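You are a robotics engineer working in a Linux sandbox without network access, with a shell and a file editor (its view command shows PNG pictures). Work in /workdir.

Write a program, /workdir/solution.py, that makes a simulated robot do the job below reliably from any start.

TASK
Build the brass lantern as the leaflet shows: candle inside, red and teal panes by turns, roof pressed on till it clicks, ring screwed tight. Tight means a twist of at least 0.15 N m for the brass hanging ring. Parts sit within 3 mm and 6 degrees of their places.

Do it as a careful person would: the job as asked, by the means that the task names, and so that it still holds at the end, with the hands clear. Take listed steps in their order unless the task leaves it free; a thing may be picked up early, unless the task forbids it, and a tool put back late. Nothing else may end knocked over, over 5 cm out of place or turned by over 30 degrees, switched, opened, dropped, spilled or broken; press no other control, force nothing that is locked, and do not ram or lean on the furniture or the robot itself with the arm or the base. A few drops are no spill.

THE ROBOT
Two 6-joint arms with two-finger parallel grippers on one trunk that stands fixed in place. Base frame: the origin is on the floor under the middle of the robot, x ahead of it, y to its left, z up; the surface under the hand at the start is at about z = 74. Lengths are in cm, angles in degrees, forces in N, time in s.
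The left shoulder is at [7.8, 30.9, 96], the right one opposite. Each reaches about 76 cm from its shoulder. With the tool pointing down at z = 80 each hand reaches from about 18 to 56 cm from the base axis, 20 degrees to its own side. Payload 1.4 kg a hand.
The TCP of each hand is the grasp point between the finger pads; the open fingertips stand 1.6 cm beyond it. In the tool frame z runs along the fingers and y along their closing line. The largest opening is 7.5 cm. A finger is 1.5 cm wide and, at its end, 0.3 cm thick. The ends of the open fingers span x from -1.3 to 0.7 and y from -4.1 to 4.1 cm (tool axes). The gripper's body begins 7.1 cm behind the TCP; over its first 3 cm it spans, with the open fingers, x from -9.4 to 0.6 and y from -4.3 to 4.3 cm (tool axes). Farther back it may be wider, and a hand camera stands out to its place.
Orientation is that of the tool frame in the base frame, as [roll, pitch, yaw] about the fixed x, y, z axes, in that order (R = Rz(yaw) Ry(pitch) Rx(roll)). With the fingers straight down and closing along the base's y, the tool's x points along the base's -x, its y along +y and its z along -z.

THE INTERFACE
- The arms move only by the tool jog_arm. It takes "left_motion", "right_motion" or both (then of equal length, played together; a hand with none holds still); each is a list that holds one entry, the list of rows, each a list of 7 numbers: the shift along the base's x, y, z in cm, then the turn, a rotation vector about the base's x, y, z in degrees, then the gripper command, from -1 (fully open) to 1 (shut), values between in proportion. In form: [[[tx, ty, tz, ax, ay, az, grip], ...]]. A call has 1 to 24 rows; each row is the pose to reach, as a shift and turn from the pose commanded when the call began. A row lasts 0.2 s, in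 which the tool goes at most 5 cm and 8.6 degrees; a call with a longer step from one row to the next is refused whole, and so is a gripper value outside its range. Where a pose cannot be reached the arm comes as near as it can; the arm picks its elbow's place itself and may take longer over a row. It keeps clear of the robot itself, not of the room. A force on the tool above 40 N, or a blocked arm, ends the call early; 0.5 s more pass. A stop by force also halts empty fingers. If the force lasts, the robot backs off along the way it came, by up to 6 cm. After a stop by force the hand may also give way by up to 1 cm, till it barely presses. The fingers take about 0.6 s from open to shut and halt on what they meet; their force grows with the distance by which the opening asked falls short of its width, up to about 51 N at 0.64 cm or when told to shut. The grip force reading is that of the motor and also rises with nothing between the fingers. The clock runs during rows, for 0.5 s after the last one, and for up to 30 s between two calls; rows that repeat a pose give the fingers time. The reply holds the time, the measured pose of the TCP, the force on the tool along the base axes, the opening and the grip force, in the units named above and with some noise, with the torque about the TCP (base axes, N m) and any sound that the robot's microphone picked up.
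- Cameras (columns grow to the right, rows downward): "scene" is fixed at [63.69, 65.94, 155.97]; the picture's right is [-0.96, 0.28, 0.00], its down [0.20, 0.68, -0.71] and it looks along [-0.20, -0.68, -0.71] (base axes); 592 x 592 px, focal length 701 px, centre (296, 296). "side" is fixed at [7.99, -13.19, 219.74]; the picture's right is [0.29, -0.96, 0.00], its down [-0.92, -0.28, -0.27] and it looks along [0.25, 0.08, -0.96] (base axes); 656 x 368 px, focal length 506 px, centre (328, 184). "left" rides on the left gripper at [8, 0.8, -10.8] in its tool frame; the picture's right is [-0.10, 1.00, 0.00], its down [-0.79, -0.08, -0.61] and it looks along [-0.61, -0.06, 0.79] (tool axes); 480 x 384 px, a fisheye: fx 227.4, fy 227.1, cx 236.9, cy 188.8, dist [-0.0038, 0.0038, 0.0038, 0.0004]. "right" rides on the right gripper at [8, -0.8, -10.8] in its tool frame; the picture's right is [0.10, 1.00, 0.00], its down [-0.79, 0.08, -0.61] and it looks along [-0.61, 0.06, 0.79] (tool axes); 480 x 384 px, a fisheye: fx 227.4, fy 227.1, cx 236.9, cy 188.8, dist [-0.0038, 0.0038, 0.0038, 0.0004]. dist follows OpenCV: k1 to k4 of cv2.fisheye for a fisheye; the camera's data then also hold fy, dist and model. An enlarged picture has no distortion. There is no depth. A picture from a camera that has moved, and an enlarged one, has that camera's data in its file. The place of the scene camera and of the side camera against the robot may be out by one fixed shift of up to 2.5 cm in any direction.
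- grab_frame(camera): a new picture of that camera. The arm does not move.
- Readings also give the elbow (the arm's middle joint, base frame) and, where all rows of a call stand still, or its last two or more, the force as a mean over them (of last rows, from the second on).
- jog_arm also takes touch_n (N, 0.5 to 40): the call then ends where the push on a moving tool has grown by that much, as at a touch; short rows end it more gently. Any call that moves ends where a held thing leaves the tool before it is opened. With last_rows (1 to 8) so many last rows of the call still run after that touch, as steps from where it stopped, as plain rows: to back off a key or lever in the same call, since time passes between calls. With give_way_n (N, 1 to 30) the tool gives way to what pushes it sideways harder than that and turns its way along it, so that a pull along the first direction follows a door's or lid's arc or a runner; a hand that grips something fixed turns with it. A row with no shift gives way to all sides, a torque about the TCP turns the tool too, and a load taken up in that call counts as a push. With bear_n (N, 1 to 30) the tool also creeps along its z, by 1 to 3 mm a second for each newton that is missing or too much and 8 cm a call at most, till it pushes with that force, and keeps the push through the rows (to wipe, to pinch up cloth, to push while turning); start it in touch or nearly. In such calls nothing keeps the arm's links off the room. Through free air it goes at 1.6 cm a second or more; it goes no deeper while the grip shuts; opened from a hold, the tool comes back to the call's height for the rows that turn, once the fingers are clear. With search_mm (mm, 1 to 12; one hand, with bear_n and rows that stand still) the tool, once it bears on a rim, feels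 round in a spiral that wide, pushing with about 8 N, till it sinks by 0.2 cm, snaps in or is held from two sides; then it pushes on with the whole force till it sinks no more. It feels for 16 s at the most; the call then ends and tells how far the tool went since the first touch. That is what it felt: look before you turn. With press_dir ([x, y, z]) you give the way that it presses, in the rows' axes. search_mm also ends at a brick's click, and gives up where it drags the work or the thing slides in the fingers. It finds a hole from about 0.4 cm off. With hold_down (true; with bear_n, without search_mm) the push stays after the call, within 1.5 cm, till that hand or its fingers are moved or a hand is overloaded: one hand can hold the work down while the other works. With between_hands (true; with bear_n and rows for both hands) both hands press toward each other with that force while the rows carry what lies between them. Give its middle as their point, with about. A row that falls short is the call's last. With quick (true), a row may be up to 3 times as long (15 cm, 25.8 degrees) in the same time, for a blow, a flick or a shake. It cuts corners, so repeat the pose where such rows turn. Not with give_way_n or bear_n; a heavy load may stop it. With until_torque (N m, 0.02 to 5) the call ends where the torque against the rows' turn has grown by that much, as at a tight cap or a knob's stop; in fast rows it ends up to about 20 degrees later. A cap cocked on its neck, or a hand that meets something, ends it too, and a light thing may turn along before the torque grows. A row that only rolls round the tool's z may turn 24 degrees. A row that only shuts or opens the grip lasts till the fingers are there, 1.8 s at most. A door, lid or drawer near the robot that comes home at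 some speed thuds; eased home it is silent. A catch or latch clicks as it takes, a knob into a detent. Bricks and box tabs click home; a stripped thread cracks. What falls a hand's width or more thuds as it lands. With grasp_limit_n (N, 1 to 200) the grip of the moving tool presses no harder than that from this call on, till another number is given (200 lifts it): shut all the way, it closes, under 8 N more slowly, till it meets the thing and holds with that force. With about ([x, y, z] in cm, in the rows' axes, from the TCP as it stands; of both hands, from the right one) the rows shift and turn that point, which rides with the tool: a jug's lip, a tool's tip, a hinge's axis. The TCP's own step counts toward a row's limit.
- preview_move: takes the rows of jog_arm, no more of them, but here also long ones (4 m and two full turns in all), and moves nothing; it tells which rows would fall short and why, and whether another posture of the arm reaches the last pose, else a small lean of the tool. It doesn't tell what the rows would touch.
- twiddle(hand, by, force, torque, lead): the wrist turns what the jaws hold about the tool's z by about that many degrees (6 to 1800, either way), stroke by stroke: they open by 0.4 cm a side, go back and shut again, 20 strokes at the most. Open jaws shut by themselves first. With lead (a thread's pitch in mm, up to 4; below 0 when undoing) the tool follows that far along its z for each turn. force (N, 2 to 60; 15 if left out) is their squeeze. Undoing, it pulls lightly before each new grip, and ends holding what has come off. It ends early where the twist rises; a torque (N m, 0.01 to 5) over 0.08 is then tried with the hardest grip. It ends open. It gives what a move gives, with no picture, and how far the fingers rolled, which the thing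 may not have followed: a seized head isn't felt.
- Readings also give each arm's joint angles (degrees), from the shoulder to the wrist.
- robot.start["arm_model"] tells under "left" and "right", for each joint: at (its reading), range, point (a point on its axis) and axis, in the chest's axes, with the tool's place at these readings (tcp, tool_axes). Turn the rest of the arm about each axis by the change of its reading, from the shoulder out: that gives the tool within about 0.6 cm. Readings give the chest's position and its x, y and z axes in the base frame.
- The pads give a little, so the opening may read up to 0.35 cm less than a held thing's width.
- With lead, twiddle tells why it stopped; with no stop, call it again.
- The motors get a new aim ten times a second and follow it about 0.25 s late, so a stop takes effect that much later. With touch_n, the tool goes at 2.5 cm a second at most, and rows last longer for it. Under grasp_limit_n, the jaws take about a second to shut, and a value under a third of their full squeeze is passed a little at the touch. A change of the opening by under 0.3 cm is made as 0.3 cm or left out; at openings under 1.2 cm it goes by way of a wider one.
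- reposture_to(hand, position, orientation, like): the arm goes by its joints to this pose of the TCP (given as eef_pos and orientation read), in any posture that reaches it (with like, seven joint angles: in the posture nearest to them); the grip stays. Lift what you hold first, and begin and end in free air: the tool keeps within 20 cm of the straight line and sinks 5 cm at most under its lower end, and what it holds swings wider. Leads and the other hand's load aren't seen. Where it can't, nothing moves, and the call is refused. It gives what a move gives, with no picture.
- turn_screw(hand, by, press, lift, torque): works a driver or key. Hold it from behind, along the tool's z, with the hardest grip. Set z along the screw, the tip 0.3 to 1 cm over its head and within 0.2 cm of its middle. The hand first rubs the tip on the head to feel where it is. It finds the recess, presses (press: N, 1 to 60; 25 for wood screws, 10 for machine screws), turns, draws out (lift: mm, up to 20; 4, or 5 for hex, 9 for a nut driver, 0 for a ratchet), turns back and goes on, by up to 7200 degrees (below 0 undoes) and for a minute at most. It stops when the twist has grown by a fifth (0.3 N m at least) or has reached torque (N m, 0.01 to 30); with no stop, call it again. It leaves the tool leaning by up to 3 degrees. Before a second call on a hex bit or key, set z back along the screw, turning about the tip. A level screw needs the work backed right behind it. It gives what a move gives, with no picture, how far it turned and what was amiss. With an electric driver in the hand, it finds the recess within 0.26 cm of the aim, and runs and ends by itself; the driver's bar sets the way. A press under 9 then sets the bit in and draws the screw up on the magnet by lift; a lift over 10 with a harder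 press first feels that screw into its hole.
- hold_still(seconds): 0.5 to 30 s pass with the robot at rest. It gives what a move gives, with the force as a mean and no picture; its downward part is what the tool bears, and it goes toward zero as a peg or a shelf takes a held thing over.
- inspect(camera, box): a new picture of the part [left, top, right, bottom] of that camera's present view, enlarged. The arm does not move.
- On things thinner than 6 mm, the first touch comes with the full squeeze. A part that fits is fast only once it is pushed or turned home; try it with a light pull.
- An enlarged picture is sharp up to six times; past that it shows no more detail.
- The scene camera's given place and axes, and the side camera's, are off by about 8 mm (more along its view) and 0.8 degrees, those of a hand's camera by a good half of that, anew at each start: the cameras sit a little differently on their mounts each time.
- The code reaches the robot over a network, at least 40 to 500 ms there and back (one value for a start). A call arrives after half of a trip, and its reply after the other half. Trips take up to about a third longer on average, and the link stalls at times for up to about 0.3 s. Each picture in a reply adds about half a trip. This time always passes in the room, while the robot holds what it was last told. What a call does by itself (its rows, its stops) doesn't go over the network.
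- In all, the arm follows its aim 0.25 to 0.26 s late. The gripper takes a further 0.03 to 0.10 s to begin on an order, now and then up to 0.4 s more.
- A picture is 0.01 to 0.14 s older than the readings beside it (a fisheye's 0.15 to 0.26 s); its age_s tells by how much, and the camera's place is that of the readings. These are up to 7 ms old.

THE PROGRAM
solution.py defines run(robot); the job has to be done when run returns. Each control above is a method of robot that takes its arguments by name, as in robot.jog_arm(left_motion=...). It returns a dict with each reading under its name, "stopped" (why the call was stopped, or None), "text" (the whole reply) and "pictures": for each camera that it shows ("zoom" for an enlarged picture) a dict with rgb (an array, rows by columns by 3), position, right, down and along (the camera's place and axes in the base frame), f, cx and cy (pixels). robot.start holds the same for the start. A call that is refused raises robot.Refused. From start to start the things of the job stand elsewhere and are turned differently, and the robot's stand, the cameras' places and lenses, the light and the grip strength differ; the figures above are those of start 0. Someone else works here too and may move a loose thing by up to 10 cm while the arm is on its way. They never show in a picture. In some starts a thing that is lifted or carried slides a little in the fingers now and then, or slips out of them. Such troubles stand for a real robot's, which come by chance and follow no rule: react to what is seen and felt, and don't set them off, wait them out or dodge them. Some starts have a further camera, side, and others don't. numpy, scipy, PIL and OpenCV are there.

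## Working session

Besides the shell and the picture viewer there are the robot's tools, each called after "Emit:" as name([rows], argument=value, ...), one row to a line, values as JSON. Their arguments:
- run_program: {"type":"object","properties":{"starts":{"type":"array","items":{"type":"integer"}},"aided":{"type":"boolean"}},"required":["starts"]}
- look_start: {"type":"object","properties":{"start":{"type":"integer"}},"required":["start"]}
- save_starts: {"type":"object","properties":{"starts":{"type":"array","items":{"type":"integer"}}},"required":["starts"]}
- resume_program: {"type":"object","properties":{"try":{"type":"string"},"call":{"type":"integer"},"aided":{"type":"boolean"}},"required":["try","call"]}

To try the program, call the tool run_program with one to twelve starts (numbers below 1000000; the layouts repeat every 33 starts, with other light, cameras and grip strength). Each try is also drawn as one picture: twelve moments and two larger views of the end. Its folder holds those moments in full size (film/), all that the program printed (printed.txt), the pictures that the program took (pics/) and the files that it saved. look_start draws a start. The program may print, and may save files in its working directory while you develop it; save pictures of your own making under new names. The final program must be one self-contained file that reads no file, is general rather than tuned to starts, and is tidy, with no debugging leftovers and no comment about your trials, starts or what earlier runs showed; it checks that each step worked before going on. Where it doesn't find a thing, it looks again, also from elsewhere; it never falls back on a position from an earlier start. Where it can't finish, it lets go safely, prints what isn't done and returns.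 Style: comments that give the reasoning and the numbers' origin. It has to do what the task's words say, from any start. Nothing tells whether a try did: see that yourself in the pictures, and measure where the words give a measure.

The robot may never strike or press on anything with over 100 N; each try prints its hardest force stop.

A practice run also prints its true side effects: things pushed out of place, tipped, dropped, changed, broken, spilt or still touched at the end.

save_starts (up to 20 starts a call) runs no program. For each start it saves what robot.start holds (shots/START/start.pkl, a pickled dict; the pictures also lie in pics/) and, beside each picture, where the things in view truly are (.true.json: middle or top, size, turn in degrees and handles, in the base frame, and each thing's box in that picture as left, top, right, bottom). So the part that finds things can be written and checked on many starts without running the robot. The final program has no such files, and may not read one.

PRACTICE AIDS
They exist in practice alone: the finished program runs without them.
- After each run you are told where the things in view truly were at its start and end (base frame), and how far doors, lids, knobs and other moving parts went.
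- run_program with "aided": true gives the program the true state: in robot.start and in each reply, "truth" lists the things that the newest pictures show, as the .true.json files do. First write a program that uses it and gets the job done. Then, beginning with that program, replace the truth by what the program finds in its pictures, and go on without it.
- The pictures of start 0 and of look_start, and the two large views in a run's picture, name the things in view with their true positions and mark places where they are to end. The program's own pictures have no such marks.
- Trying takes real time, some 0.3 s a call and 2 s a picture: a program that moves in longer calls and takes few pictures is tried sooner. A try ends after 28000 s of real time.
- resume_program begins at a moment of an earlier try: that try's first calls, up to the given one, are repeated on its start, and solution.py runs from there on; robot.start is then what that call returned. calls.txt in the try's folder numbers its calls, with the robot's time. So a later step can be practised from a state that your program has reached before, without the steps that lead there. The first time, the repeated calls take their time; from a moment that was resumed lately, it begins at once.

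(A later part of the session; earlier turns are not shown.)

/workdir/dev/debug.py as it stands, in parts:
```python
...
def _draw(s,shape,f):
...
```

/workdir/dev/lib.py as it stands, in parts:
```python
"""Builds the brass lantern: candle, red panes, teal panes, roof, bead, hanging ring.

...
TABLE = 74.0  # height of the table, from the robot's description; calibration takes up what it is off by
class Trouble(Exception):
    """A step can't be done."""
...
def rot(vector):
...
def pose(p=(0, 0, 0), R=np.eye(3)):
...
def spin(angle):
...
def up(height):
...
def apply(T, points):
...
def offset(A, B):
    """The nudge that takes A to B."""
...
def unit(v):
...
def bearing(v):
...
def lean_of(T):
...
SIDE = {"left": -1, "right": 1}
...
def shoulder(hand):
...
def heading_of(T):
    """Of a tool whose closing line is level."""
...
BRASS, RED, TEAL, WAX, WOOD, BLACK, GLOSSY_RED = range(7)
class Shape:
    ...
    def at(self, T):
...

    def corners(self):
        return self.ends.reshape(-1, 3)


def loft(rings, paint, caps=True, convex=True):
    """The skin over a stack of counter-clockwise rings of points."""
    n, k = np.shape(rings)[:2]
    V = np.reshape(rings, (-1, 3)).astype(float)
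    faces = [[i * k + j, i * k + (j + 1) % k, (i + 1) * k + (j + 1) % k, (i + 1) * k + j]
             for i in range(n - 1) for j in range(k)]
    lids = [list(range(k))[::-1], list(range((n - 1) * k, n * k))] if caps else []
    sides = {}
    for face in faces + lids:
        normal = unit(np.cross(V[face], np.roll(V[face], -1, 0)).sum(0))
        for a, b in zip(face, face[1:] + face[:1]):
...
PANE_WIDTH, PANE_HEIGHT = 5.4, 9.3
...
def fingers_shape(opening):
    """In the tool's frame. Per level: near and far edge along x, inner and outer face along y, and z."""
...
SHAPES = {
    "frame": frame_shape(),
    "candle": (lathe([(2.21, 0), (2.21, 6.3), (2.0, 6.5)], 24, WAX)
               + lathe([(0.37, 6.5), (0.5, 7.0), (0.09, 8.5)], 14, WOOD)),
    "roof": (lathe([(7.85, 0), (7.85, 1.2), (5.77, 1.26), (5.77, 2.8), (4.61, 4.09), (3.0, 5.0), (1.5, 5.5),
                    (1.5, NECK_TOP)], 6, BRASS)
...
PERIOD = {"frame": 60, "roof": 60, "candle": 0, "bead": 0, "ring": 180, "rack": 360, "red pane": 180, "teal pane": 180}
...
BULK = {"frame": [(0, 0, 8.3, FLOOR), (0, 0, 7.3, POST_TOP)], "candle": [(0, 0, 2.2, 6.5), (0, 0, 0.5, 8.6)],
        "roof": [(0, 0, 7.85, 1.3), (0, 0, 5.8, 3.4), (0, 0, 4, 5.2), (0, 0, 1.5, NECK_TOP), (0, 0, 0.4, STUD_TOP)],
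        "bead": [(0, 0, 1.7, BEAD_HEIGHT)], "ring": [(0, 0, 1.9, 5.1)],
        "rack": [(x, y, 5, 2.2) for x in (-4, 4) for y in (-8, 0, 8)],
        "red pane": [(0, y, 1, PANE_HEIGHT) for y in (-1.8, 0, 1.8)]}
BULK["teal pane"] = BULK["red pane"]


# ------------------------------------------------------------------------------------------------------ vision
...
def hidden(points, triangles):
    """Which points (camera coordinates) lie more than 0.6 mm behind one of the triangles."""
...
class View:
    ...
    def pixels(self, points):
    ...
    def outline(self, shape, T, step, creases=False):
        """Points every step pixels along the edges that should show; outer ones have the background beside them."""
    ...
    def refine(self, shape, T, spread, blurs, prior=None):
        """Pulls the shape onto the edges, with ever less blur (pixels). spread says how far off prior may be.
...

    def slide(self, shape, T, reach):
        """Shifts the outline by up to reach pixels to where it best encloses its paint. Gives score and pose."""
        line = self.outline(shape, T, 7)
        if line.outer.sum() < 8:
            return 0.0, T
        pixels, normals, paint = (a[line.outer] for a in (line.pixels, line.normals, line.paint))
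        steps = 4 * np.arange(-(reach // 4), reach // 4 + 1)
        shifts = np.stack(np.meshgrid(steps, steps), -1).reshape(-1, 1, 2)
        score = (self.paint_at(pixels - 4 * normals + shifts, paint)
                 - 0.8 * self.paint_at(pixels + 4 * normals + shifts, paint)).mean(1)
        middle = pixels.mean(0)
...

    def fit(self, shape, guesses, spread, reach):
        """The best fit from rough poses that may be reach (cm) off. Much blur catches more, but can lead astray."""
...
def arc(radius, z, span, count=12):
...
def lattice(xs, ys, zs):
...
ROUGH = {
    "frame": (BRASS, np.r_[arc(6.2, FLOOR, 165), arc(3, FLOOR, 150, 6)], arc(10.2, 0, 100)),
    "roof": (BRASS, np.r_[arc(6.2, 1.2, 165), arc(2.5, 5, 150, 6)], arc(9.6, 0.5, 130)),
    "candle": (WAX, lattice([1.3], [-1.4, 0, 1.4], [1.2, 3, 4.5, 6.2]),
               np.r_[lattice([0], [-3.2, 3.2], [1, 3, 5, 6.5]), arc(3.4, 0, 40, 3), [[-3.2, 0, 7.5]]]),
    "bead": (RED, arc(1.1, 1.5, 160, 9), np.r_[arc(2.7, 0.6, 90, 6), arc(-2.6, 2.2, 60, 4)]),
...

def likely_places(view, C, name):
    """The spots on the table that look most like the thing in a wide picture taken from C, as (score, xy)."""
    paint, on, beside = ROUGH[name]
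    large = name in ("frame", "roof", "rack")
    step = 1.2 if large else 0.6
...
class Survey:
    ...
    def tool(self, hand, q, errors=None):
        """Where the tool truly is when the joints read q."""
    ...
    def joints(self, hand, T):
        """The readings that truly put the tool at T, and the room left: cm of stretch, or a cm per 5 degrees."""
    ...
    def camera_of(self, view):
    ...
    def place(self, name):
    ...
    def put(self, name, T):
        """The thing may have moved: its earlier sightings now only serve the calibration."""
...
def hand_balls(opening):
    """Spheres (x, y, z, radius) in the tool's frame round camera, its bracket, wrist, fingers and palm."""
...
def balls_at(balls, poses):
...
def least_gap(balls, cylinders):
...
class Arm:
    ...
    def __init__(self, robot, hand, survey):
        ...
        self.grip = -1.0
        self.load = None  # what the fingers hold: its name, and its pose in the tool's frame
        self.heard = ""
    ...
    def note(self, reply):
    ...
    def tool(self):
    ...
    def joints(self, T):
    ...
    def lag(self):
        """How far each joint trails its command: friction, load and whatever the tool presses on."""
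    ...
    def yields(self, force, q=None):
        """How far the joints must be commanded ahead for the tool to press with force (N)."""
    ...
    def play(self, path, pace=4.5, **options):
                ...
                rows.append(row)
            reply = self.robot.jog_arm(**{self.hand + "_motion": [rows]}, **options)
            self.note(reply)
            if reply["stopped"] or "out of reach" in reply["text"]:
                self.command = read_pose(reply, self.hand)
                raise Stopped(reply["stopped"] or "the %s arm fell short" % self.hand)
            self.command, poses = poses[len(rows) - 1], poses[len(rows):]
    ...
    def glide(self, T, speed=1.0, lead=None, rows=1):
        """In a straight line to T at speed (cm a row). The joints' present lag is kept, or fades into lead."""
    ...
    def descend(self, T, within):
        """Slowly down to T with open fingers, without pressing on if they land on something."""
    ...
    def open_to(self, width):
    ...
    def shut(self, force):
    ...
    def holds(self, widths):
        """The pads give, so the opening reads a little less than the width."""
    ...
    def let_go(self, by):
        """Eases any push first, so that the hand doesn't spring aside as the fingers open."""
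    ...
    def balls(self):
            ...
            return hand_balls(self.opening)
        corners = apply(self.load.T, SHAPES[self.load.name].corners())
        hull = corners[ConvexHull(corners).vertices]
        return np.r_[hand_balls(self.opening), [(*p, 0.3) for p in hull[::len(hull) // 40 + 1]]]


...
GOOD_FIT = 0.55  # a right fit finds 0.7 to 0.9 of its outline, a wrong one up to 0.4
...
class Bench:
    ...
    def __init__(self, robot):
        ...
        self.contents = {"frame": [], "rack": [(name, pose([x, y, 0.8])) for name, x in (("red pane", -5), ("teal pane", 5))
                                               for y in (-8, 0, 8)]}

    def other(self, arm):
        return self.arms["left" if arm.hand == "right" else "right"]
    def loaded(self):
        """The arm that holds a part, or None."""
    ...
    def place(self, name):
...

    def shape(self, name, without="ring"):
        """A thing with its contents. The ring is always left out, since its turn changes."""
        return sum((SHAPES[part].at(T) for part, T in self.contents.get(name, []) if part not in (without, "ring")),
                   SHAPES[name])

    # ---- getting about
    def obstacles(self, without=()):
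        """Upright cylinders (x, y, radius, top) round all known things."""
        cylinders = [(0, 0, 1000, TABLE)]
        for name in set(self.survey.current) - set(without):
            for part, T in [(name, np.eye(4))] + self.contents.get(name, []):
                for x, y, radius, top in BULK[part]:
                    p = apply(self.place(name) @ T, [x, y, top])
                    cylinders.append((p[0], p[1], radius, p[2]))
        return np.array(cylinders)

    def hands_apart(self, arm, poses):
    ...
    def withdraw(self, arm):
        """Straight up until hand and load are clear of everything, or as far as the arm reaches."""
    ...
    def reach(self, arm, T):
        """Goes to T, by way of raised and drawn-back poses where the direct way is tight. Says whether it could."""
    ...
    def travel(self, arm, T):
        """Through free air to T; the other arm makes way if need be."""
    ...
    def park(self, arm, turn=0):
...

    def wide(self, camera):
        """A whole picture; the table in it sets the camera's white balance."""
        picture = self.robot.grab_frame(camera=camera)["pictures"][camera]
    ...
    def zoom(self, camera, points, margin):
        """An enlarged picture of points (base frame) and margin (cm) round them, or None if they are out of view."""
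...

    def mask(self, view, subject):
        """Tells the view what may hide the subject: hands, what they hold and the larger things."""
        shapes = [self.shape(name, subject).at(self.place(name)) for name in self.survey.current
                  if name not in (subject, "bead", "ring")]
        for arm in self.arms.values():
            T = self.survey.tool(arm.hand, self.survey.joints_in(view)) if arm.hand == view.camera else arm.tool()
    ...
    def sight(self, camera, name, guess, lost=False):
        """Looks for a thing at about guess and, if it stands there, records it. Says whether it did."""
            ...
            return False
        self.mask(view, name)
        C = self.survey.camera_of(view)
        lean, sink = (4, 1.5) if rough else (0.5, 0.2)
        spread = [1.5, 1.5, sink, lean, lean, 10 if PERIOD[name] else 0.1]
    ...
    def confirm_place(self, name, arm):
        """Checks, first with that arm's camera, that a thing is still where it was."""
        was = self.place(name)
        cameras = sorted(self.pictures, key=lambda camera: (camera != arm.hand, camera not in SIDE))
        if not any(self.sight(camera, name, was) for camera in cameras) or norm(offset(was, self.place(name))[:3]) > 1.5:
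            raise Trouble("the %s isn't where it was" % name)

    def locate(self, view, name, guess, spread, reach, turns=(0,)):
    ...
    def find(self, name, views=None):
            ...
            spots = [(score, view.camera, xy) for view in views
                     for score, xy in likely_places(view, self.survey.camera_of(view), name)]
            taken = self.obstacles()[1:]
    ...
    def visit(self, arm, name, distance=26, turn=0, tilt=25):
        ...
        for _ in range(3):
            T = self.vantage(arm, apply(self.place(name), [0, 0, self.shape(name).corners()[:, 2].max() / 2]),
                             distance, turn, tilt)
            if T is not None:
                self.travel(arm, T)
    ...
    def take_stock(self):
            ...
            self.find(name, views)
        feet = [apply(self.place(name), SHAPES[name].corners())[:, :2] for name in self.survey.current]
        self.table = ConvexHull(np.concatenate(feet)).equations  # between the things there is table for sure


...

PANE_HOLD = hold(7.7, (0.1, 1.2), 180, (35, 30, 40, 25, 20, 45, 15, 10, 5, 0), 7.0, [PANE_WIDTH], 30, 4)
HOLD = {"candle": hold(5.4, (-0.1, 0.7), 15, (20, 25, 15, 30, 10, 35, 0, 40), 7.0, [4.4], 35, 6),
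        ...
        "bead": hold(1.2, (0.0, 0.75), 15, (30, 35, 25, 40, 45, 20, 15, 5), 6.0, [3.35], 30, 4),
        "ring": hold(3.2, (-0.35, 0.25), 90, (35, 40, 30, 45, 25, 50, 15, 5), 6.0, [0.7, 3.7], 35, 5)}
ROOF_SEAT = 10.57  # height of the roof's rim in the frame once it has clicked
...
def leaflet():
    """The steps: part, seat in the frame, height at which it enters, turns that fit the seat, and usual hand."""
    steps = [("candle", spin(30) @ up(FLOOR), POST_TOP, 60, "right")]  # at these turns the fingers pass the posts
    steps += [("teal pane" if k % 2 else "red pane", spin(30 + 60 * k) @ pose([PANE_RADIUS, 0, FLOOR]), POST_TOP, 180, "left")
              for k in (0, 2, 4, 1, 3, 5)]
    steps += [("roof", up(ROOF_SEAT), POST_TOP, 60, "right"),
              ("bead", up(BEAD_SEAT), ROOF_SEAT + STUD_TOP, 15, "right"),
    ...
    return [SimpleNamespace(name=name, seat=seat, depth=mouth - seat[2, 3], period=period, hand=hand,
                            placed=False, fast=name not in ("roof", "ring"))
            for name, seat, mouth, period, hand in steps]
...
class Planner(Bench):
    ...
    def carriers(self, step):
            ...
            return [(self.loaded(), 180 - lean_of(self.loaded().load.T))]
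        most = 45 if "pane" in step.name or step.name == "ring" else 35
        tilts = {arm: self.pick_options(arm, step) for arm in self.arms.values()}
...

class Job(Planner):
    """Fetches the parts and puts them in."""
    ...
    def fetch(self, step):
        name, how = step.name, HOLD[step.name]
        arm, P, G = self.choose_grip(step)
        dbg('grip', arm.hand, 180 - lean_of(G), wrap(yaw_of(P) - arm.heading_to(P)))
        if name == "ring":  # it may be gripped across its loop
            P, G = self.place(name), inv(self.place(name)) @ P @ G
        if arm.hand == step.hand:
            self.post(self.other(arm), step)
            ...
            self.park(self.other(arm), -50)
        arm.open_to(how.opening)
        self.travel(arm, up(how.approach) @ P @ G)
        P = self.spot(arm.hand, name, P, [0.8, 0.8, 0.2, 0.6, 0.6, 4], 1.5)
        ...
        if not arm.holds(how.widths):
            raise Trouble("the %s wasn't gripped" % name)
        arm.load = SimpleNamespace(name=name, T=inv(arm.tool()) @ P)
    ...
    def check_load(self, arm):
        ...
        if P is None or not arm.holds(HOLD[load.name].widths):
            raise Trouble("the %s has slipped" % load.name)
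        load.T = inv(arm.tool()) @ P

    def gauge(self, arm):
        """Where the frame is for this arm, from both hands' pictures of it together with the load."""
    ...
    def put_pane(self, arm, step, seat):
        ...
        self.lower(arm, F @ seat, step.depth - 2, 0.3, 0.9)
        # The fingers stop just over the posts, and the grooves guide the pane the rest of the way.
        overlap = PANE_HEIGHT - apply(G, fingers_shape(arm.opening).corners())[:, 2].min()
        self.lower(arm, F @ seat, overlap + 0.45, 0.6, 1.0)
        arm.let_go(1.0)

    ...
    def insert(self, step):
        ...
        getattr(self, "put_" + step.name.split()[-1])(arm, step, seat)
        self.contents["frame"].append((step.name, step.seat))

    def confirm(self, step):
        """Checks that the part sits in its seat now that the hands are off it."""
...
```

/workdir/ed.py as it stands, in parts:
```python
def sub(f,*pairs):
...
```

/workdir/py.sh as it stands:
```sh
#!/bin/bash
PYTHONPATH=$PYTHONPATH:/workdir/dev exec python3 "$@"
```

```bash
cd /workdir && cp -r src /tmp/src_017pre && cat > /tmp/e.py <<'E'
from ed import *
# shapes
sub(2,'''BULK["teal pane"] = BULK["red pane"]
''','''BULK["teal pane"] = BULK["red pane"]
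HUE = {"red pane": RED, "bead": RED, "teal pane": TEAL, "candle": WAX}  # all else looks more or less like brass
''','''    def corners(self):
        return self.ends.reshape(-1, 3)
''','''    def corners(self):
        return self.ends.reshape(-1, 3)

    def outermost(self):
        """Up to forty corners of its convex hull."""
        hull = self.corners()[ConvexHull(self.corners()).vertices]
        return hull[::len(hull) // 40 + 1]

    def middle(self):
        return np.array([0, 0, self.corners()[:, 2].max() / 2])

    def radius(self):
        return norm(self.corners() - self.middle(), axis=1).max()
''')
# vision
sub(3,'''    def slide(self, shape, T, reach):
        """Shifts the outline by up to reach pixels to where it best encloses its paint. Gives score and pose."""
        line = self.outline(shape, T, 7)
''','''    def slide(self, shape, T, reach, grain=4):
        """Shifts the outline by up to reach pixels to where it best encloses its paint. Gives score and pose."""
        line = self.outline(shape, T, grain + 3)
''','''        steps = 4 * np.arange(-(reach // 4), reach // 4 + 1)
''','''        steps = grain * np.arange(-(reach // grain), reach // grain + 1)
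''','''pixels - 4 * normals + shifts''','''pixels - grain * normals + shifts''','''pixels + 4 * normals + shifts''','''pixels + grain * normals + shifts''',
'''def likely_places(view, C, name):
    """The spots on the table that look most like the thing in a wide picture taken from C, as (score, xy)."""
    paint, on, beside = ROUGH[name]
''','''def likely_places(view, C, name, look):
    """The spots on the table that most have a thing's rough look in a wide picture taken from C, as (score, xy)."""
    paint, on, beside = look
''')
sub(5,'''        corners = apply(self.load.T, SHAPES[self.load.name].corners())
        hull = corners[ConvexHull(corners).vertices]
        return np.r_[hand_balls(self.opening), [(*p, 0.3) for p in hull[::len(hull) // 40 + 1]]]
''','''        corners = apply(self.load.T, SHAPES[self.load.name].outermost())
        return np.r_[hand_balls(self.opening), [(*p, 0.3) for p in corners]]
''','''            reply = self.robot.jog_arm(**{self.hand + "_motion": [rows]}, **options)
''','''            try:
                reply = self.robot.jog_arm(**{self.hand + "_motion": [rows]}, **options)
            except self.robot.Refused as refusal:
                raise Trouble(str(refusal)) from refusal
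''','''  # what the fingers hold: its name, and its pose in the tool's frame''','''  # what the fingers hold; its T is its pose in the tool's frame''')
sub(6,'''                                               for y in (-8, 0, 8)]}
''','''                                               for y in (-8, 0, 8)]}
        self.litter = []  # corners of a part that has fallen
''','''    def shape(self, name, without="ring"):
        """A thing with its contents. The ring is always left out, since its turn changes."""
        return sum((SHAPES[part].at(T) for part, T in self.contents.get(name, []) if part not in (without, "ring")),
                   SHAPES[name])
''','''    def shape(self, name):
        """A thing with its contents. The ring is left out, since its turn changes."""
        return sum((SHAPES[part].at(T) for part, T in self.contents.get(name, []) if part != "ring"), SHAPES[name])

    def things(self, without=()):
        """Name and pose of all that stands on the table, and of its contents."""
        return [(part, self.place(name) @ T) for name in self.survey.current if name not in without
                for part, T in [(name, np.eye(4))] + self.contents.get(name, [])]
''','''        for name in set(self.survey.current) - set(without):
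            for part, T in [(name, np.eye(4))] + self.contents.get(name, []):
                for x, y, radius, top in BULK[part]:
                    p = apply(self.place(name) @ T, [x, y, top])
                    cylinders.append((p[0], p[1], radius, p[2]))
        return np.array(cylinders)
''','''        for part, T in self.things(without):
            for x, y, radius, top in BULK[part]:
                p = apply(T, [x, y, top])
                cylinders.append((p[0], p[1], radius, p[2]))
        return np.array(cylinders + [(x, y, 1, z) for x, y, z in self.litter if "litter" not in without])
''','''    def mask(self, view, subject):
        """Tells the view what may hide the subject: hands, what they hold and the larger things."""
        shapes = [self.shape(name, subject).at(self.place(name)) for name in self.survey.current
                  if name not in (subject, "bead", "ring")]
''','''    def mask(self, view, subject, near=np.inf):
        """Tells the view what may hide the subject, expected near a point: hands, their loads and the larger things."""
        shapes = [SHAPES[part].at(T) for part, T in self.things(without=(subject, "bead"))
                  if part != "ring" and (part != subject or norm(T[:3, 3] - near) > 3)]
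''','''        self.mask(view, name)
        T = inv(self.survey.camera_of(view)) @ guess
''','''        self.mask(view, name, guess[:3, 3])
        T = inv(self.survey.camera_of(view)) @ guess
''','''likely_places(view, self.survey.camera_of(view), name)]''','''likely_places(view, self.survey.camera_of(view), name, ROUGH[name])]''',
'''            T = self.vantage(arm, apply(self.place(name), [0, 0, self.shape(name).corners()[:, 2].max() / 2]),
                             distance, turn, tilt)
''','''            T = self.vantage(arm, apply(self.place(name), self.shape(name).middle()), distance, turn, tilt)
''','''        feet = [apply(self.place(name), SHAPES[name].corners())[:, :2] for name in self.survey.current]
        self.table = ConvexHull(np.concatenate(feet)).equations  # between the things there is table for sure
''','''        # There is table for sure between the things and, as the robot stands square to it, up to the nearest one.
        feet = np.concatenate([apply(T, SHAPES[name].corners())[:, :2] for name, T in self.things()])
        self.table = ConvexHull(np.r_[feet, np.minimum(feet, [feet[:, 0].min() + 1.5, np.inf])]).equations
''')
sub(7,'''PANE_HOLD = hold(7.7,''','''PANE_HOLD = hold(7.1,''',
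'''        "ring": hold(3.2, (-0.35, 0.25), 90, (35, 40, 30, 45, 25, 50, 15, 5), 6.0, [0.7, 3.7], 35, 5)}''',
'''        "ring": hold(3.2, (-0.35, 0.25), 90, (35, 40, 30, 45, 25, 50, 15, 5), 6.0, [0.7, 3.7], 35, 5),
        "fallen pane": hold(7.3, (0.1, 0.6), 180, (), 7.0, [PANE_WIDTH], 40, 5),
        "stud": hold(9.0, (0.0, 0.7), 15, (), 3.5, [0.8], 50, 6)}''',
'''                            placed=False, fast=name not in ("roof", "ring"))''',
'''                            astray=None, placed=False, fastened=False)''',
'''        most = 45 if''','''        if step.astray is not None:
            return []
        most = 45 if''',
'''    """The steps: part, seat in the frame, height at which it enters, turns that fit the seat, and usual hand."""
''','''    """The steps: part, seat in the frame, height at which it enters, turns that fit the seat, and usual hand.

    Once a part has left the place where it waited, astray is the point where it was last known to be.
    """
''')
E
python3 /tmp/e.py 2>&1 || PYTHONPATH=$PYTHONPATH:/workdir python3 /tmp/e.py
cat > src/8_rescue.py <<'E'
# ------------------------------------------------------------------------------------- picking up and setting down

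LYING = {"roof": 124, "ring": 102}  # lean of a part that lies on its side, where its shape doesn't make that 90
# For a part that has fallen: its holds, each with the range of tilts in which the hand clears the part itself,
# and the greatest tilt with which it can still be put in its seat.
PANE_RESCUE = [("fallen pane", -140, 140, 58)]
RESCUE = {"red pane": PANE_RESCUE, "teal pane": PANE_RESCUE, "candle": [("candle", -140, 140, 40)],
          "roof": [("roof", -64, 104, 60), ("stud", -88, 120, -1)],
          "bead": [("bead", -140, 140, 72)], "ring": [("ring", -140, 140, 72)]}


def attitudes(name):
    """All turns of a part about its middle, some 17 degrees apart; its axis follows a golden-angle spiral."""
    angles = [(137.5 * k, np.degrees(np.arccos(1 - (k + 0.5) / 75)), turn)
              for k in range(150) for turn in range(0, PERIOD[name] or 1, 20)]
    centred = pose(-SHAPES[name].middle())
    return [pose(R=R) @ centred for R in Rotation.from_euler("ZYZ", angles, degrees=True).as_matrix()]


def raised(T, height):
    """The tool moved up, square to its closing line, so that neither finger comes nearer to what lies between them."""
    return pose(height * unit([0, 0, 1] - T[2, 1] * T[:3, 1])) @ T


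class Handler(Planner):
    """Takes parts up, also those that have fallen, and sets them down."""

    def note_astray(self, step, P):
        """The step's part is no longer where it waited, but at about P."""
        if step.astray is None and "pane" in step.name:
            self.contents["rack"].pop(0)
        self.survey.current.pop(step.name, None)
        step.astray = apply(P, SHAPES[step.name].middle())

    def note_placed(self, step):
        self.contents["frame"].append((step.name, step.seat))
        step.placed, self.litter = True, []

    def take(self, step, arm, how, P, G, spread, shallow=False):
        """Grips the part at about P and lifts it. For a shallow grip the fingertips first feel for what it lies on."""
        arm.open_to(how.opening)
        self.travel(arm, raised(P @ G, how.approach))
        P = self.spot(arm.hand, step.name, P, spread, 1.5)
        if P is None:
            raise Trouble("the %s isn't where it was" % step.name)
        arm.descend(P @ G, 0.15)
        if shallow:
            arm.glide(P @ G, lead=arm.lag() + arm.yields([0, 0, -2.5]), rows=3)
        arm.shut(how.force)
        dbg('shut', arm.opening, offset(P @ G, arm.tool()))
        if not arm.holds(how.widths):
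            raise Trouble("the %s wasn't gripped" % step.name)
        T = inv(arm.tool()) @ P
        arm.load = SimpleNamespace(name=step.name, T=T, how=how, pinch=apply(T, [0, 0, how.height]), firm=True)
        self.note_astray(step, P)
        self.litter = []
        arm.glide(up(4) @ arm.tool(), 0.6)

    def check_load(self, arm):
        """Measures how the load now sits in the fingers. Only a pane is still safe after sliding by a centimetre."""
        load = arm.load
        P = self.spot(arm.hand, load.name, arm.tool() @ load.T, [0.5, 0.5, 0.5, 5, 5, 5], 1.5)
        if P is None and arm.opening > 0.1:
            P = self.make_out(arm.hand, load.name, [apply(arm.tool() @ load.T, SHAPES[load.name].middle())])
        if P is not None:
            load.T = inv(arm.tool()) @ P
        slid = norm(apply(load.T, [0, 0, load.how.height]) - load.pinch)
        load.firm = arm.holds(load.how.widths) and (slid < 1.0 or "pane" in load.name)
        if P is None or not load.firm:
            raise Trouble("the %s has slipped" % load.name)

    # ---- parts that have fallen

    def blot(self, view, name):
        """Takes the known things of the part's colour out of a view, so that none of them passes for it."""
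        keep, T = np.ones(view.rgb.shape[:2], np.uint8), inv(self.survey.camera_of(view))
        for part, P in self.things():
            if HUE.get(part) == HUE.get(name):
                for triangle in view.pixels(apply(T @ P, SHAPES[part].triangles)):
                    cv2.fillConvexPoly(keep, np.rint(np.clip(triangle, -9999, 9999)).astype(np.int32), 0)
        view.paints *= cv2.erode(keep, np.ones((3, 3)))[..., None]

    def make_out(self, camera, name, points):
        """The pose of a part that lies anyhow, with its middle near one of points, or None."""
        shape = SHAPES[name]
        view = self.zoom(camera, np.repeat(points, 4, 0), 1.3 * shape.radius() + 1)
        if view is None:
            return None
        self.mask(view, name)
        if not self.loaded():
            self.blot(view, name)
        C = self.survey.camera_of(view)
        slid = sorted((view.slide(shape, inv(C) @ pose(p) @ T, 110, 10) for p in points for T in attitudes(name)),
                      key=lambda option: -option[0])
        spread = [2, 2, 2, 20, 20, 20 if PERIOD[name] else 0.1]
        fits = [view.refine(shape, T, spread, (12, 9, 6, 4, 3, 2, 1.4, 1, 0.7)) for _, T in slid[:24]]
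        sunk = [TABLE - apply(C @ fit.T, shape.corners())[:, 2].min() for fit in fits]
        scores = [fit.score - 0.2 * (1 - fit.visible) - 3 * max(0, s) / norm(fit.T[:3, 3]) for fit, s in zip(fits, sunk)]
        best = int(np.argmax(scores))
        dbg('   make_out', camera, name, np.sort(scores)[::-1][:8], best, fits[best].quality, fits[best].visible, sunk[best], apply(C @ fits[best].T, shape.middle()), lean_of(C @ fits[best].T), _draw(view, shape, fits[best]) and '')
        return up(max(0, sunk[best])) @ C @ fits[best].T if scores[best] > GOOD_FIT else None

    def scan(self, step, arm):
        """Looks for a fallen part with every camera. Gives the camera that made it out and its pose, or two Nones."""
        name, spots = step.name, []
        size, height = SHAPES[name].radius(), {"roof": 4, "candle": 2.2}.get(name, 1)
        look = HUE.get(name, BRASS), arc(0.38 * size, height, 160, 9), arc(1.2 * size + 1, height, 165)
        for camera in self.pictures:
            view = self.wide(camera)
            self.mask(view, name)
            self.blot(view, name)
            C = self.survey.camera_of(view)
            for score, xy in likely_places(view, C, name, look):
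                low = np.r_[xy, TABLE + height]
                high = low + (C[:3, 3] - low) * 5 / (C[2, 3] - low[2])  # it may lean on something
                spots.append((norm(xy - step.astray[:2]) / 25 - score - 0.5 * (camera == arm.hand), camera, [low, high]))
        for _, camera, points in sorted(spots, key=lambda spot: spot[0])[:6]:
            P = self.make_out(camera, name, points)
            if P is not None:
                return camera, P
        return None, None

    def seek(self, step):
        """The pose of a fallen part, from a hand's camera near by. Looks from ever other sides."""
        for distance, turn in ((28, 0), (27, 35), (27, -35), (40, 0), (40, 50), (40, -50), (30, 0)):
            arm = min(self.arms.values(), key=lambda arm: norm(step.astray - shoulder(arm.hand)))
            self.park(self.other(arm), turn / 2)
            arm.open_to(7.5)
            aim = np.minimum(step.astray, [np.inf, np.inf, TABLE + 6])
            T = self.vantage(arm, aim, distance, turn, 12)
            if T is not None:
                self.reach(arm, T)
            camera, P = self.scan(step, arm)
            seat = self.place("frame") @ step.seat
            if P is None and norm(aim[:2] - seat[:2, 3]) < 6:  # it may have dropped into its seat, or nearly
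                camera, P = arm.hand, self.spot(arm.hand, step.name, seat @ up(0.5), [1, 1, 1, 8, 8, 8], 2.0)
            if P is not None:
                self.note_astray(step, P)
                self.litter = apply(P, SHAPES[step.name].outermost())
                if distance >= 30 or camera == arm.hand and norm((step.astray - aim)[:2]) < 12:
                    return P
        raise Trouble("the %s has fallen and is nowhere to be seen" % step.name)

    def bulk_clearance(self, T, opening):
        """The gap between a hand at T, fingers aside, and the table or the things that stand on it."""
        balls = hand_balls(opening)
        return least_gap(balls_at(balls[balls[:, 2] < -5], [T]), self.obstacles(without=["litter"]))

    def finger_lift(self, T, how, point):
        """How much higher than T the fingers must stay, as they shut on point, to clear all else. None if too much."""
        ends = np.concatenate([fingers_shape(width).ends for width in (how.opening + 0.3, max(how.widths))])
        edges = np.linspace(ends[:, 0], ends[:, 1], 5).reshape(-1, 3)
        eye = point + [0, 0, 200]  # what can't be seen from far above is in or under something
        solid = np.concatenate([SHAPES[part].at(P).triangles for part, P in self.things()]) - eye
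        for lift in np.linspace(0, max(0, point[2] - apply(T, edges)[:, 2].min() - 0.05), 4):
            points = apply(raised(T, lift), edges)
            if points[:, 2].min() > TABLE - 0.1 and not hidden(points - eye, solid).any():
                return lift
        return None

    def rescue_grips(self, step, P):
        """All grips within reach on a part at P. Those that can take it straight to its seat cost least."""
        name, flips = step.name, [np.eye(4)]
        if name == "bead" or "pane" in name:  # these are the same upside down
            flips.append(pose(2 * SHAPES[name].middle(), rot([180, 0, 0])))
        for arm, flip, (key, least, most, fitting) in itertools.product(self.arms.values(), flips, RESCUE[name]):
            how = HOLD[key]
            for turn, tilt in itertools.product(range(0, 360, how.period), range(least, most + 1, 4)):
                odd = turn % (PERIOD[name] or 1)
                Q, G = P @ flip @ spin(turn - odd), spin(odd) @ grip(key, tilt)
                T = Q @ G
                room = lean_of(T) > 115 and abs(T[2, 1]) < 0.75 and arm.room(T, raised(T, how.approach))
                if room < 0.3:
                    continue
                there = self.seat_room(arm, step, self.place("frame"), tilt) if 0 <= tilt <= fitting else None
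                direct = there is not None and (there > 0.5 or name not in ("bead", "ring"))
                cost = abs(tilt - 30) / 20 + np.clip(5 - 2 * there, 0, 4) if direct else 12 + abs(tilt) / 15
                swing, roll = np.abs(arm.joints(T)[4:] - [90, 0])
                cost += 6 * abs(T[2, 1]) + 3 * max(0, 2 - room) + swing / 60 + roll / 120
                yield SimpleNamespace(cost=cost, arm=arm, how=how, P=Q, T=T, direct=direct)

    def choose_rescue(self, step, P):
        best = None
        for option in sorted(self.rescue_grips(step, P), key=lambda option: option.cost):
            if best and option.cost > best.cost:
                break
            gap = self.bulk_clearance(option.T, option.how.opening)
            if gap < -0.8:
                continue
            option.lift = self.finger_lift(option.T, option.how, apply(option.P, [0, 0, option.how.height]))
            if option.lift is not None and gap + option.lift > 0.2:
                option.cost += 2 * option.lift + 2 * max(0, 2 - gap - option.lift)
                best = option if not best or option.cost < best.cost else best
        if not best:
            raise Trouble("the %s lies where it can't be gripped" % step.name)
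        return best

    def rescue(self, step):
        """Gets a fallen part into a hand, setting it down on the way until a grip will do for its seat."""
        for _ in range(4):
            P = self.seek(step)
            seat = self.place("frame") @ step.seat
            if norm(step.astray - apply(seat, SHAPES[step.name].middle())) < 0.4 and abs(P[2, 2]) > 0.998:
                return self.note_placed(step)
            way = self.choose_rescue(step, P)
            dbg('rescue', way.arm.hand, way.cost, way.direct, way.lift, 180 - lean_of(inv(way.P) @ way.T), way.arm.joints(way.T))
            self.park(self.other(way.arm), -20)
            self.take(step, way.arm, way.how, way.P, inv(way.P) @ raised(way.T, way.lift),
                      [0.6, 0.6, 0.6, 3, 3, 3], way.lift > 0)
            if way.direct:
                return self.check_load(way.arm)
            self.set_down(step, way.arm)
        raise Trouble("the %s can't be got into a grip that suits its seat" % step.name)

    def resting_places(self, arm):
        """Poses on free table for the load, best first.

        Upright is best, and the wide roof rights itself from well over 24 degrees. Otherwise it should lie across
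        the arm's heading at middle reach, where the wrist tilts farthest for the next grip.
        """
        name, G = arm.load.name, inv(arm.load.T)
        shape, things = SHAPES[name], self.obstacles()[1:]
        here = apply(arm.tool() @ arm.load.T, shape.middle())[:2]
        spots = np.r_[[here], lattice(np.arange(24, 66, 2.5), np.arange(-55, 56, 2.5), [0])[:, :2]]
        inside = -(spots @ self.table[:, :2].T + self.table[:, 2]).max(1)
        gaps = (norm(things[:, :2] - spots[:, None], axis=2) - things[:, 2]).min(1) - min(shape.radius(), 7.9)
        off_reach = np.abs(norm(spots - shoulder(arm.hand)[:2], axis=1) - 37)
        costs = norm(spots - here, axis=1) / 8 + np.maximum(0, 5 - inside) / 2 + np.maximum(0, 6 - gaps) / 3
        leans = {0: 0, 12: 1, 24: 3} if name == "roof" else {} if "pane" in name else {0: 0}
        leans[LYING.get(name, 90)] = 20
        options = [(costs[i] + cost + (off_reach[i] / 2 + abs(abs(turn) - 90) / 8 if lean > 45 else abs(turn) / 60),
                    i, turn, side * lean)
                   for i in np.flatnonzero((inside > 0.8) & (gaps > 0.8)) for turn in range(-120, 121, 15)
                   for lean, cost in leans.items() for side in (-1, 1)[not lean:]]
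        low = np.r_[shape.corners(), apply(G, fingers_shape(arm.opening).corners())]
        for _, i, turn, lean in sorted(options):
            heading = bearing(spots[i] - shoulder(arm.hand)[:2]) + turn
            P = spin(heading) @ pose(R=rot([0, lean, 0])) @ spin(-heading_of(G)) @ pose(-shape.middle())
            yield pose([*spots[i], TABLE - apply(P, low)[:, 2].min()]) @ P

    def set_down(self, step, arm):
        G = inv(arm.load.T)
        P = next((P for P in self.resting_places(arm)
                  if arm.room(P @ G, up(3) @ P @ G) > 1 and self.bulk_clearance(P @ G, arm.opening + 2) > 1.2), None)
        if P is None:
            raise Trouble("there is no room to set the %s down" % step.name)
        dbg('set_down', P[:3, 3], lean_of(P), arm.joints(P @ G))
        self.travel(arm, up(3) @ P @ G)
        arm.glide(up(-0.3) @ P @ G, 0.4)
        arm.let_go(2.0)
        self.note_astray(step, P)
        self.litter = apply(P, SHAPES[step.name].outermost())
        arm.glide(up(3) @ P @ G, 0.7)
        self.withdraw(arm)


E
cat > /tmp/e.py <<'E'
from ed import *
sub(9,'class Job(Planner):','class Job(Handler):')
between(9,'''        arm.open_to(how.opening)
''','''    def gauge(''','''        self.take(step, arm, HOLD[step.name], P, G, [0.8, 0.8, 0.2, 0.6, 0.6, 4])
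        self.check_load(arm)
        return arm

''')
sub(9,'''        name, how = step.name, HOLD[step.name]
''','','''        if name == "ring":  # it may be gripped across its loop
            P, G = self.place(name), inv(self.place(name)) @ P @ G
''','''        if step.name == "ring":  # it may be gripped across its loop
            P, G = self.place("ring"), inv(self.place("ring")) @ P @ G
''','''        # The fingers stop just over the posts, and the grooves guide the pane the rest of the way.
        overlap = PANE_HEIGHT - apply(G, fingers_shape(arm.opening).corners())[:, 2].min()
        self.lower(arm, F @ seat, overlap + 0.45, 0.6, 1.0)
''','''        # Fingers and camera stop just over the posts, and the grooves guide the pane the rest of the way.
        height = PANE_HEIGHT - apply(G, fingers_shape(arm.opening).corners())[:, 2].min() + 0.45
        while height < 7 and least_gap(balls_at(hand_balls(0)[:2], [up(height) @ F @ seat @ G]), self.obstacles()) < 0.5:
            height += 0.3
        self.lower(arm, F @ seat, height, 0.6, 1.0)
''','''        self.contents["frame"].append((step.name, step.seat))
''','''        self.note_placed(step)
''')
between(9,'''    def confirm(self, step):''','','''    def is_seated(self, step):
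        """Whether some camera sees the part within 3 mm of its seat, judged against the frame in the same picture."""
        for arm in self.arms.values():
            self.withdraw(arm)
        watcher = max(self.arms.values(), key=lambda arm: norm(offset(self.place("frame"), arm.tool())[:2]))
        self.confirm_place("frame", watcher)
        F, turns = self.place("frame"), range(0, 180, 15) if step.name == "ring" else (0,)
        points = np.r_[apply(F, self.shape("frame").corners()), apply(F @ step.seat, SHAPES[step.name].corners())]
        for camera in self.cameras(watcher):
            view = self.zoom(camera, points, 1.0)
            frame = view and self.locate(view, "frame", F, [0.4, 0.4, 0.2, 0.3, 0.3, 2], 1.0)
            seat = frame and self.survey.camera_of(view) @ frame.T @ step.seat
            part = frame and self.locate(view, step.name, seat, [0.12, 0.12, 0.3, 0.5, 0.5, 0.5 if len(turns) == 1 else 8], 0.5, turns)
            if part and norm(offset(frame.T @ step.seat, part.T)[:3]) < 0.3:
                return True
        return False

    def advance(self):
        """Does what is left of the next step."""
        step = self.todo[0]
        if not step.placed and step.astray is not None and not self.loaded():
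            self.rescue(step)
        if not step.placed:
            self.insert(step)
        if step.name in ("roof", "ring") and not step.fastened:
            (self.press_roof if step.name == "roof" else self.screw_ring)()
            step.fastened = True
        if not self.is_seated(step):
            raise Trouble("the %s isn't seen in its seat" % step.name)
        self.todo.pop(0)

    def free_hands(self, keep_load):
        """Lets go of all but a load that is to be kept and is firmly held."""
        for arm in self.arms.values():
            if arm.load:
                arm.note(self.robot.hold_still(seconds=1.0))
                if arm.opening < 0.1:
                    self.note_astray(self.todo[0], arm.tool() @ arm.load.T)
                    arm.load = None
                elif not (keep_load and arm.load.firm and arm.holds(arm.load.how.widths)):
                    with suppress(Trouble):
                        self.check_load(arm)
                    self.set_down(self.todo[0], arm)
            if not arm.load and arm.grip > 0.9:
                arm.let_go(1.5)
            self.withdraw(arm)

    def look_round(self):
        """Checks that everything is where it was, and searches for what isn't."""
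        for name in list(self.survey.current):
            was = self.place(name)
            if any(self.sight(camera, name, was) for camera in self.pictures):
                continue
            try:
                self.find(name)
            except Trouble:
                step = next((step for step in self.todo if step.name == name), None)
                if step:
                    self.note_astray(step, was)
                else:
                    self.survey.put(name, was)
                    if name == "frame":
                        raise

    def recover(self, troubles):
        """Takes stock after a step went wrong. The more often it did, the less is taken for granted."""
        step = self.todo[0]
        self.free_hands(keep_load=troubles != 4)
        for arm in self.arms.values():
            self.park(arm)
        self.look_round()
        if troubles > 1 and step.placed and not self.is_seated(step):
            self.contents["frame"].pop()
            step.placed = step.fastened = False
            self.note_astray(step, self.place("frame") @ step.seat)
        if troubles > 2 and step.astray is None:
            self.note_astray(step, self.source(step))

    def build(self):
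        self.take_stock()
        troubles = 0
        while self.todo:
            dbg('=====', self.todo[0].name)
            try:
                if troubles:
                    self.recover(troubles)
                self.advance()
                troubles = 0
            except Trouble as trouble:
                dbg('TROUBLE', trouble)
                troubles += 1
                if troubles > 6:
                    raise
                print("Trying again:", trouble)


def run(robot):
    job = Job(robot)
    try:
        job.build()
        print("The lantern is built.")
    except Trouble as trouble:
        print("Giving up:", trouble)
        print("Not done:", ", ".join(step.name for step in job.todo))
        with suppress(Trouble):
            job.free_hands(keep_load=False)
    for arm in job.arms.values():
        with suppress(Trouble):
            job.park(arm)
''')
sub(6,'''        cameras = sorted(self.pictures, key=lambda camera: (camera != arm.hand, camera not in SIDE))
        if not any(self.sight(camera, name, was) for camera in cameras) or norm(offset(was, self.place(name))[:3]) > 1.5:
''','''        seen = any(self.sight(camera, name, was) for camera in self.cameras(arm))
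        if not seen or norm(offset(was, self.place(name))[:3]) > 1.5:
''','''    def wide(self, camera):
''','''    def cameras(self, arm):
        """That arm's camera, the other's and the fixed ones."""
        return sorted(self.pictures, key=lambda camera: (camera != arm.hand, camera not in SIDE))

    def wide(self, camera):
''')
E
sed -i 's#/workdir/dev exec#/workdir/dev:/workdir exec#' py.sh; ./py.sh /tmp/e.py; grep -n "def things\|def outermost\|fallen pane" src/*.py
```

```text
src/2_shapes.py:22:    def outermost(self):
src/6_bench.py:41:    def things(self, without=()):
src/7_plan.py:19:        "fallen pane": hold(7.3, (0.1, 0.6), 180, (), 7.0, [PANE_WIDTH], 40, 5),
src/8_rescue.py:6:PANE_RESCUE = [("fallen pane", -140, 140, 58)]
```

```bash
cd /workdir && cat >> dev/off.py <<'E'
lib._draw=lambda *a:None
def modern(j):
    j.litter=getattr(j,'litter',[])
    for s in j.todo:
        for k,v in dict(astray=None,fastened=False).items(): vars(s).setdefault(k,v)
    return j
def retable(j):
    feet = np.concatenate([apply(T, SHAPES[name].corners())[:, :2] for name, T in j.things()])
    j.table = ConvexHull(np.r_[feet, np.minimum(feet, [feet[:, 0].min() + 1.5, np.inf])]).equations
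E
cat > /tmp/t2.py <<'E'
from off import *
import re,time,collections,multiprocessing
def case(a):
    t,k,seed=a; rng=np.random.default_rng(seed)
    log=open('/workdir/runs/%s/log.txt'%t).read()
    n0=int(re.search(r'\[(\d+) \d+s\] ===== candle',log).group(1)); j0=modern(job(t,n0)); retable(j0)
    ns=[int(x) for x in re.findall(r'\[(\d+) \d+s\] grip ',log)]
    js=[j for j in (modern(job(t,n)) for n in ns) if len(j.todo)==10-k]
    if not js: return None
    j=js[-1]; j.table=j0.table; step=j.todo[0]; name=step.name; sh=SHAPES[name]
    src=j.source(step); j.note_astray(step,src)
    things=j.obstacles()[1:]
    for _ in range(1000):
        xy=src[:2,3]+(j.place('frame')[:2,3]-src[:2,3])*rng.uniform(0,.5)+rng.normal(0,5,2)
        P=spin(rng.uniform(0,360))@pose(R=rot([0,LYING.get(name,90),0]))@spin({'roof':30,'ring':90}.get(name,0))@pose(-sh.middle())
        P=pose([*xy,TABLE-apply(P,sh.corners())[:,2].min()])@P
        if least_gap(np.c_[apply(P,sh.corners()),np.zeros(len(sh.corners()))],things)>0: break
    out=[]; c=time.process_time()
    r=min(norm(xy-shoulder(h)[:2]) for h in SIDE)
    for i in range(4):
        try: w=j.choose_rescue(step,P)
        except Trouble: out.append('NOGRIP'); break
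        G=inv(w.P)@raised(w.T,w.lift)
        out.append('%s t%.0f l%.1f'%(w.arm.hand[0],180-lean_of(G),w.lift))
        if w.direct: out.append('OK'); break
        arm=w.arm; arm.q=arm.joints(up(4)@w.T); arm.opening=max(w.how.widths); arm.load=SimpleNamespace(name=name,T=inv(G))
        P=next((P for P in j.resting_places(arm) if arm.room(P @ G, up(3) @ P @ G) > 1 and j.bulk_clearance(P @ G, arm.opening + 2) > 1.2), None)
        arm.load=None
        if P is None: out.append('NOROOM'); break
        out.append('lean%.0f'%lean_of(P))
    return name,t,round(r),out,round(time.process_time()-c,1)
ts=[os.path.basename(t) for t in sorted(glob.glob('/workdir/runs/016_*'))]
cases=[(t,k,i*1000+k*10+r) for k in (0,1,5,7,8,9) for i,t in enumerate(ts) for r in range(2)]
with multiprocessing.Pool(os.cpu_count()) as p: res=[r for r in p.map(case,cases) if r]
for r in res:
    if r[3][-1]!='OK' or len(r[3])>4: print(r)
print(sorted(collections.Counter((r[0],r[3][-1],len(r[3])//2) for r in res).items()), max(r[4] for r in res))
E
nproc; export OMP_NUM_THREADS=1; time ./py.sh /tmp/t2.py
```

```text
2
('candle', '016_start10', 33, ['r t64 l0.9', 'lean90', 'r t52 l0.0', 'lean0', 'r t28 l0.0', 'OK'], 2.5)
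('candle', '016_start10', 37, ['r t68 l0.0', 'lean90', 'r t52 l0.0', 'lean0', 'r t28 l0.0', 'OK'], 2.3)
('candle', '016_start11', 41, ['l t108 l0.0', 'lean90', 'l t88 l0.0', 'lean90', 'l t56 l0.0', 'lean0', 'l t28 l0.0', 'OK'], 3.7)
('candle', '016_start11', 35, ['r t64 l0.0', 'lean90', 'l t44 l0.0', 'lean0', 'l t28 l0.0', 'OK'], 2.5)
('candle', '016_start16', 32, ['r t72 l0.0', 'lean90', 'r t52 l0.0', 'lean0', 'r t28 l0.0', 'OK'], 2.5)
('candle', '016_start17', 25, ['r t88 l0.0', 'lean90', 'l t72 l0.0', 'lean90', 'r t52 l0.0', 'lean0', 'r t28 l0.0', 'OK'], 2.4)
('candle', '016_start19', 41, ['l t64 l0.0', 'lean90', 'l t56 l0.0', 'lean0', 'l t28 l0.0', 'OK'], 2.1)
('candle', '016_start3', 30, ['r t64 l0.0', 'lean90', 'r t52 l0.0', 'lean0', 'r t32 l0.0', 'OK'], 2.1)
('candle', '016_start4', 32, ['r t64 l0.0', 'lean90', 'l t44 l0.0', 'lean0', 'l t28 l0.0', 'OK'], 2.1)
('candle', '016_start6', 44, ['r t104 l0.0', 'lean90', 'r t52 l0.0', 'lean0', 'l t32 l0.0', 'OK'], 2.0)
('candle', '016_start7', 36, ['l t104 l0.0', 'lean90', 'l t72 l0.0', 'lean90', 'r t44 l0.0', 'lean0', 'r t28 l0.0', 'OK'], 2.5)
('red pane', '016_start10', 45, ['NOGRIP'], 0.2)
('red pane', '016_start11', 42, ['l t92 l0.7', 'lean90', 'l t56 l0.9', 'lean90', 'l t56 l0.9', 'lean90', 'l t56 l0.9', 'lean90'], 0.9)
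('red pane', '016_start11', 56, ['NOGRIP'], 0.1)
('red pane', '016_start14', 52, ['l t68 l0.9', 'lean90', 'l t64 l0.9', 'lean90', 'l t64 l0.9', 'lean90', 'l t64 l0.9', 'lean90'], 0.5)
('red pane', '016_start15', 46, ['NOGRIP'], 0.1)
('red pane', '016_start17', 37, ['NOGRIP'], 0.1)
('red pane', '016_start19', 48, ['l t60 l0.9', 'lean90', 'l t60 l0.9', 'lean90', 'l t60 l0.9', 'lean90', 'l t60 l0.9', 'lean90'], 0.8)
('red pane', '016_start4', 43, ['NOGRIP'], 0.2)
('teal pane', '016_start10', 56, ['NOGRIP'], 0.1)
('teal pane', '016_start11', 68, ['NOGRIP'], 0.1)
('teal pane', '016_start11', 44, ['l t80 l0.8', 'lean90', 'l t56 l0.9', 'lean90', 'l t56 l0.9', 'lean90', 'l t56 l0.9', 'lean90'], 1.0)
('teal pane', '016_start14', 45, ['l t44 l0.9', 'NOROOM'], 0.6)
('teal pane', '016_start14', 52, ['NOGRIP'], 0.1)
('teal pane', '016_start15', 54, ['NOGRIP'], 0.1)
('teal pane', '016_start16', 51, ['NOGRIP'], 0.1)
('teal pane', '016_start16', 70, ['NOGRIP'], 0.1)
('teal pane', '016_start17', 44, ['l t60 l0.9', 'lean90', 'r t80 l0.8', 'lean90', 'l t76 l0.9', 'lean90', 'l t56 l1.0', 'OK'], 0.9)
('teal pane', '016_start19', 56, ['NOGRIP'], 0.1)
('teal pane', '016_start19', 56, ['l t112 l1.0', 'lean90', 'l t60 l0.9', 'lean90', 'l t60 l0.9', 'lean90', 'l t60 l0.9', 'lean90'], 0.8)
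('teal pane', '016_start4', 51, ['NOGRIP'], 0.4)
('teal pane', '016_start5', 54, ['l t60 l0.9', 'lean90', 'l t60 l0.9', 'lean90', 'l t60 l0.9', 'lean90', 'l t60 l0.9', 'lean90'], 0.6)
('teal pane', '016_start7', 51, ['NOGRIP'], 0.1)
('roof', '016_start11', 56, ['r t120 l1.2', 'lean124', 'r t112 l0.0', 'lean24', 'r t28 l0.0', 'OK'], 5.9)
('roof', '016_start15', 48, ['r t120 l1.2', 'lean124', 'r t88 l0.0', 'lean12', 'r t32 l0.0', 'OK'], 3.6)
('roof', '016_start16', 51, ['r t104 l0.0', 'lean124', 'r t80 l0.0', 'lean12', 'r t28 l0.0', 'OK'], 6.2)
('roof', '016_start16', 43, ['r t120 l0.0', 'lean124', 'r t92 l0.0', 'lean12', 'r t32 l0.0', 'OK'], 5.9)
('roof', '016_start19', 47, ['r t120 l1.2', 'lean124', 'r t88 l0.0', 'lean12', 'r t28 l0.0', 'OK'], 3.3)
('roof', '016_start19', 50, ['NOGRIP'], 0.3)
('roof', '016_start3', 57, ['NOGRIP'], 0.3)
('roof', '016_start3', 45, ['NOGRIP'], 0.3)
('roof', '016_start4', 55, ['NOGRIP'], 0.2)
('roof', '016_start5', 38, ['l t84 l0.0', 'lean124', 'r t80 l0.0', 'lean12', 'r t28 l0.0', 'OK'], 3.2)
('roof', '016_start6', 44, ['NOGRIP'], 0.3)
[(('bead', 'OK', 1), 18), (('candle', 'OK', 1), 1), (('candle', 'OK', 2), 12), (('candle', 'OK', 3), 8), (('candle', 'OK', 4), 3), (('red pane', 'NOGRIP', 0), 5), (('red pane', 'OK', 1), 8), (('red pane', 'OK', 2), 8), (('red pane', 'lean90', 4), 3), (('ring', 'OK', 1), 4), (('ring', 'OK', 2), 14), (('roof', 'NOGRIP', 0), 5), (('roof', 'OK', 2), 11), (('roof', 'OK', 3), 6), (('teal pane', 'NOGRIP', 0), 9), (('teal pane', 'NOROOM', 1), 1), (('teal pane', 'OK', 1), 1), (('teal pane', 'OK', 2), 9), (('teal pane', 'OK', 4), 1), (('teal pane', 'lean90', 4), 3)] 6.2
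real	1m15.961s
user	2m16.850s
sys	0m0.256s
```

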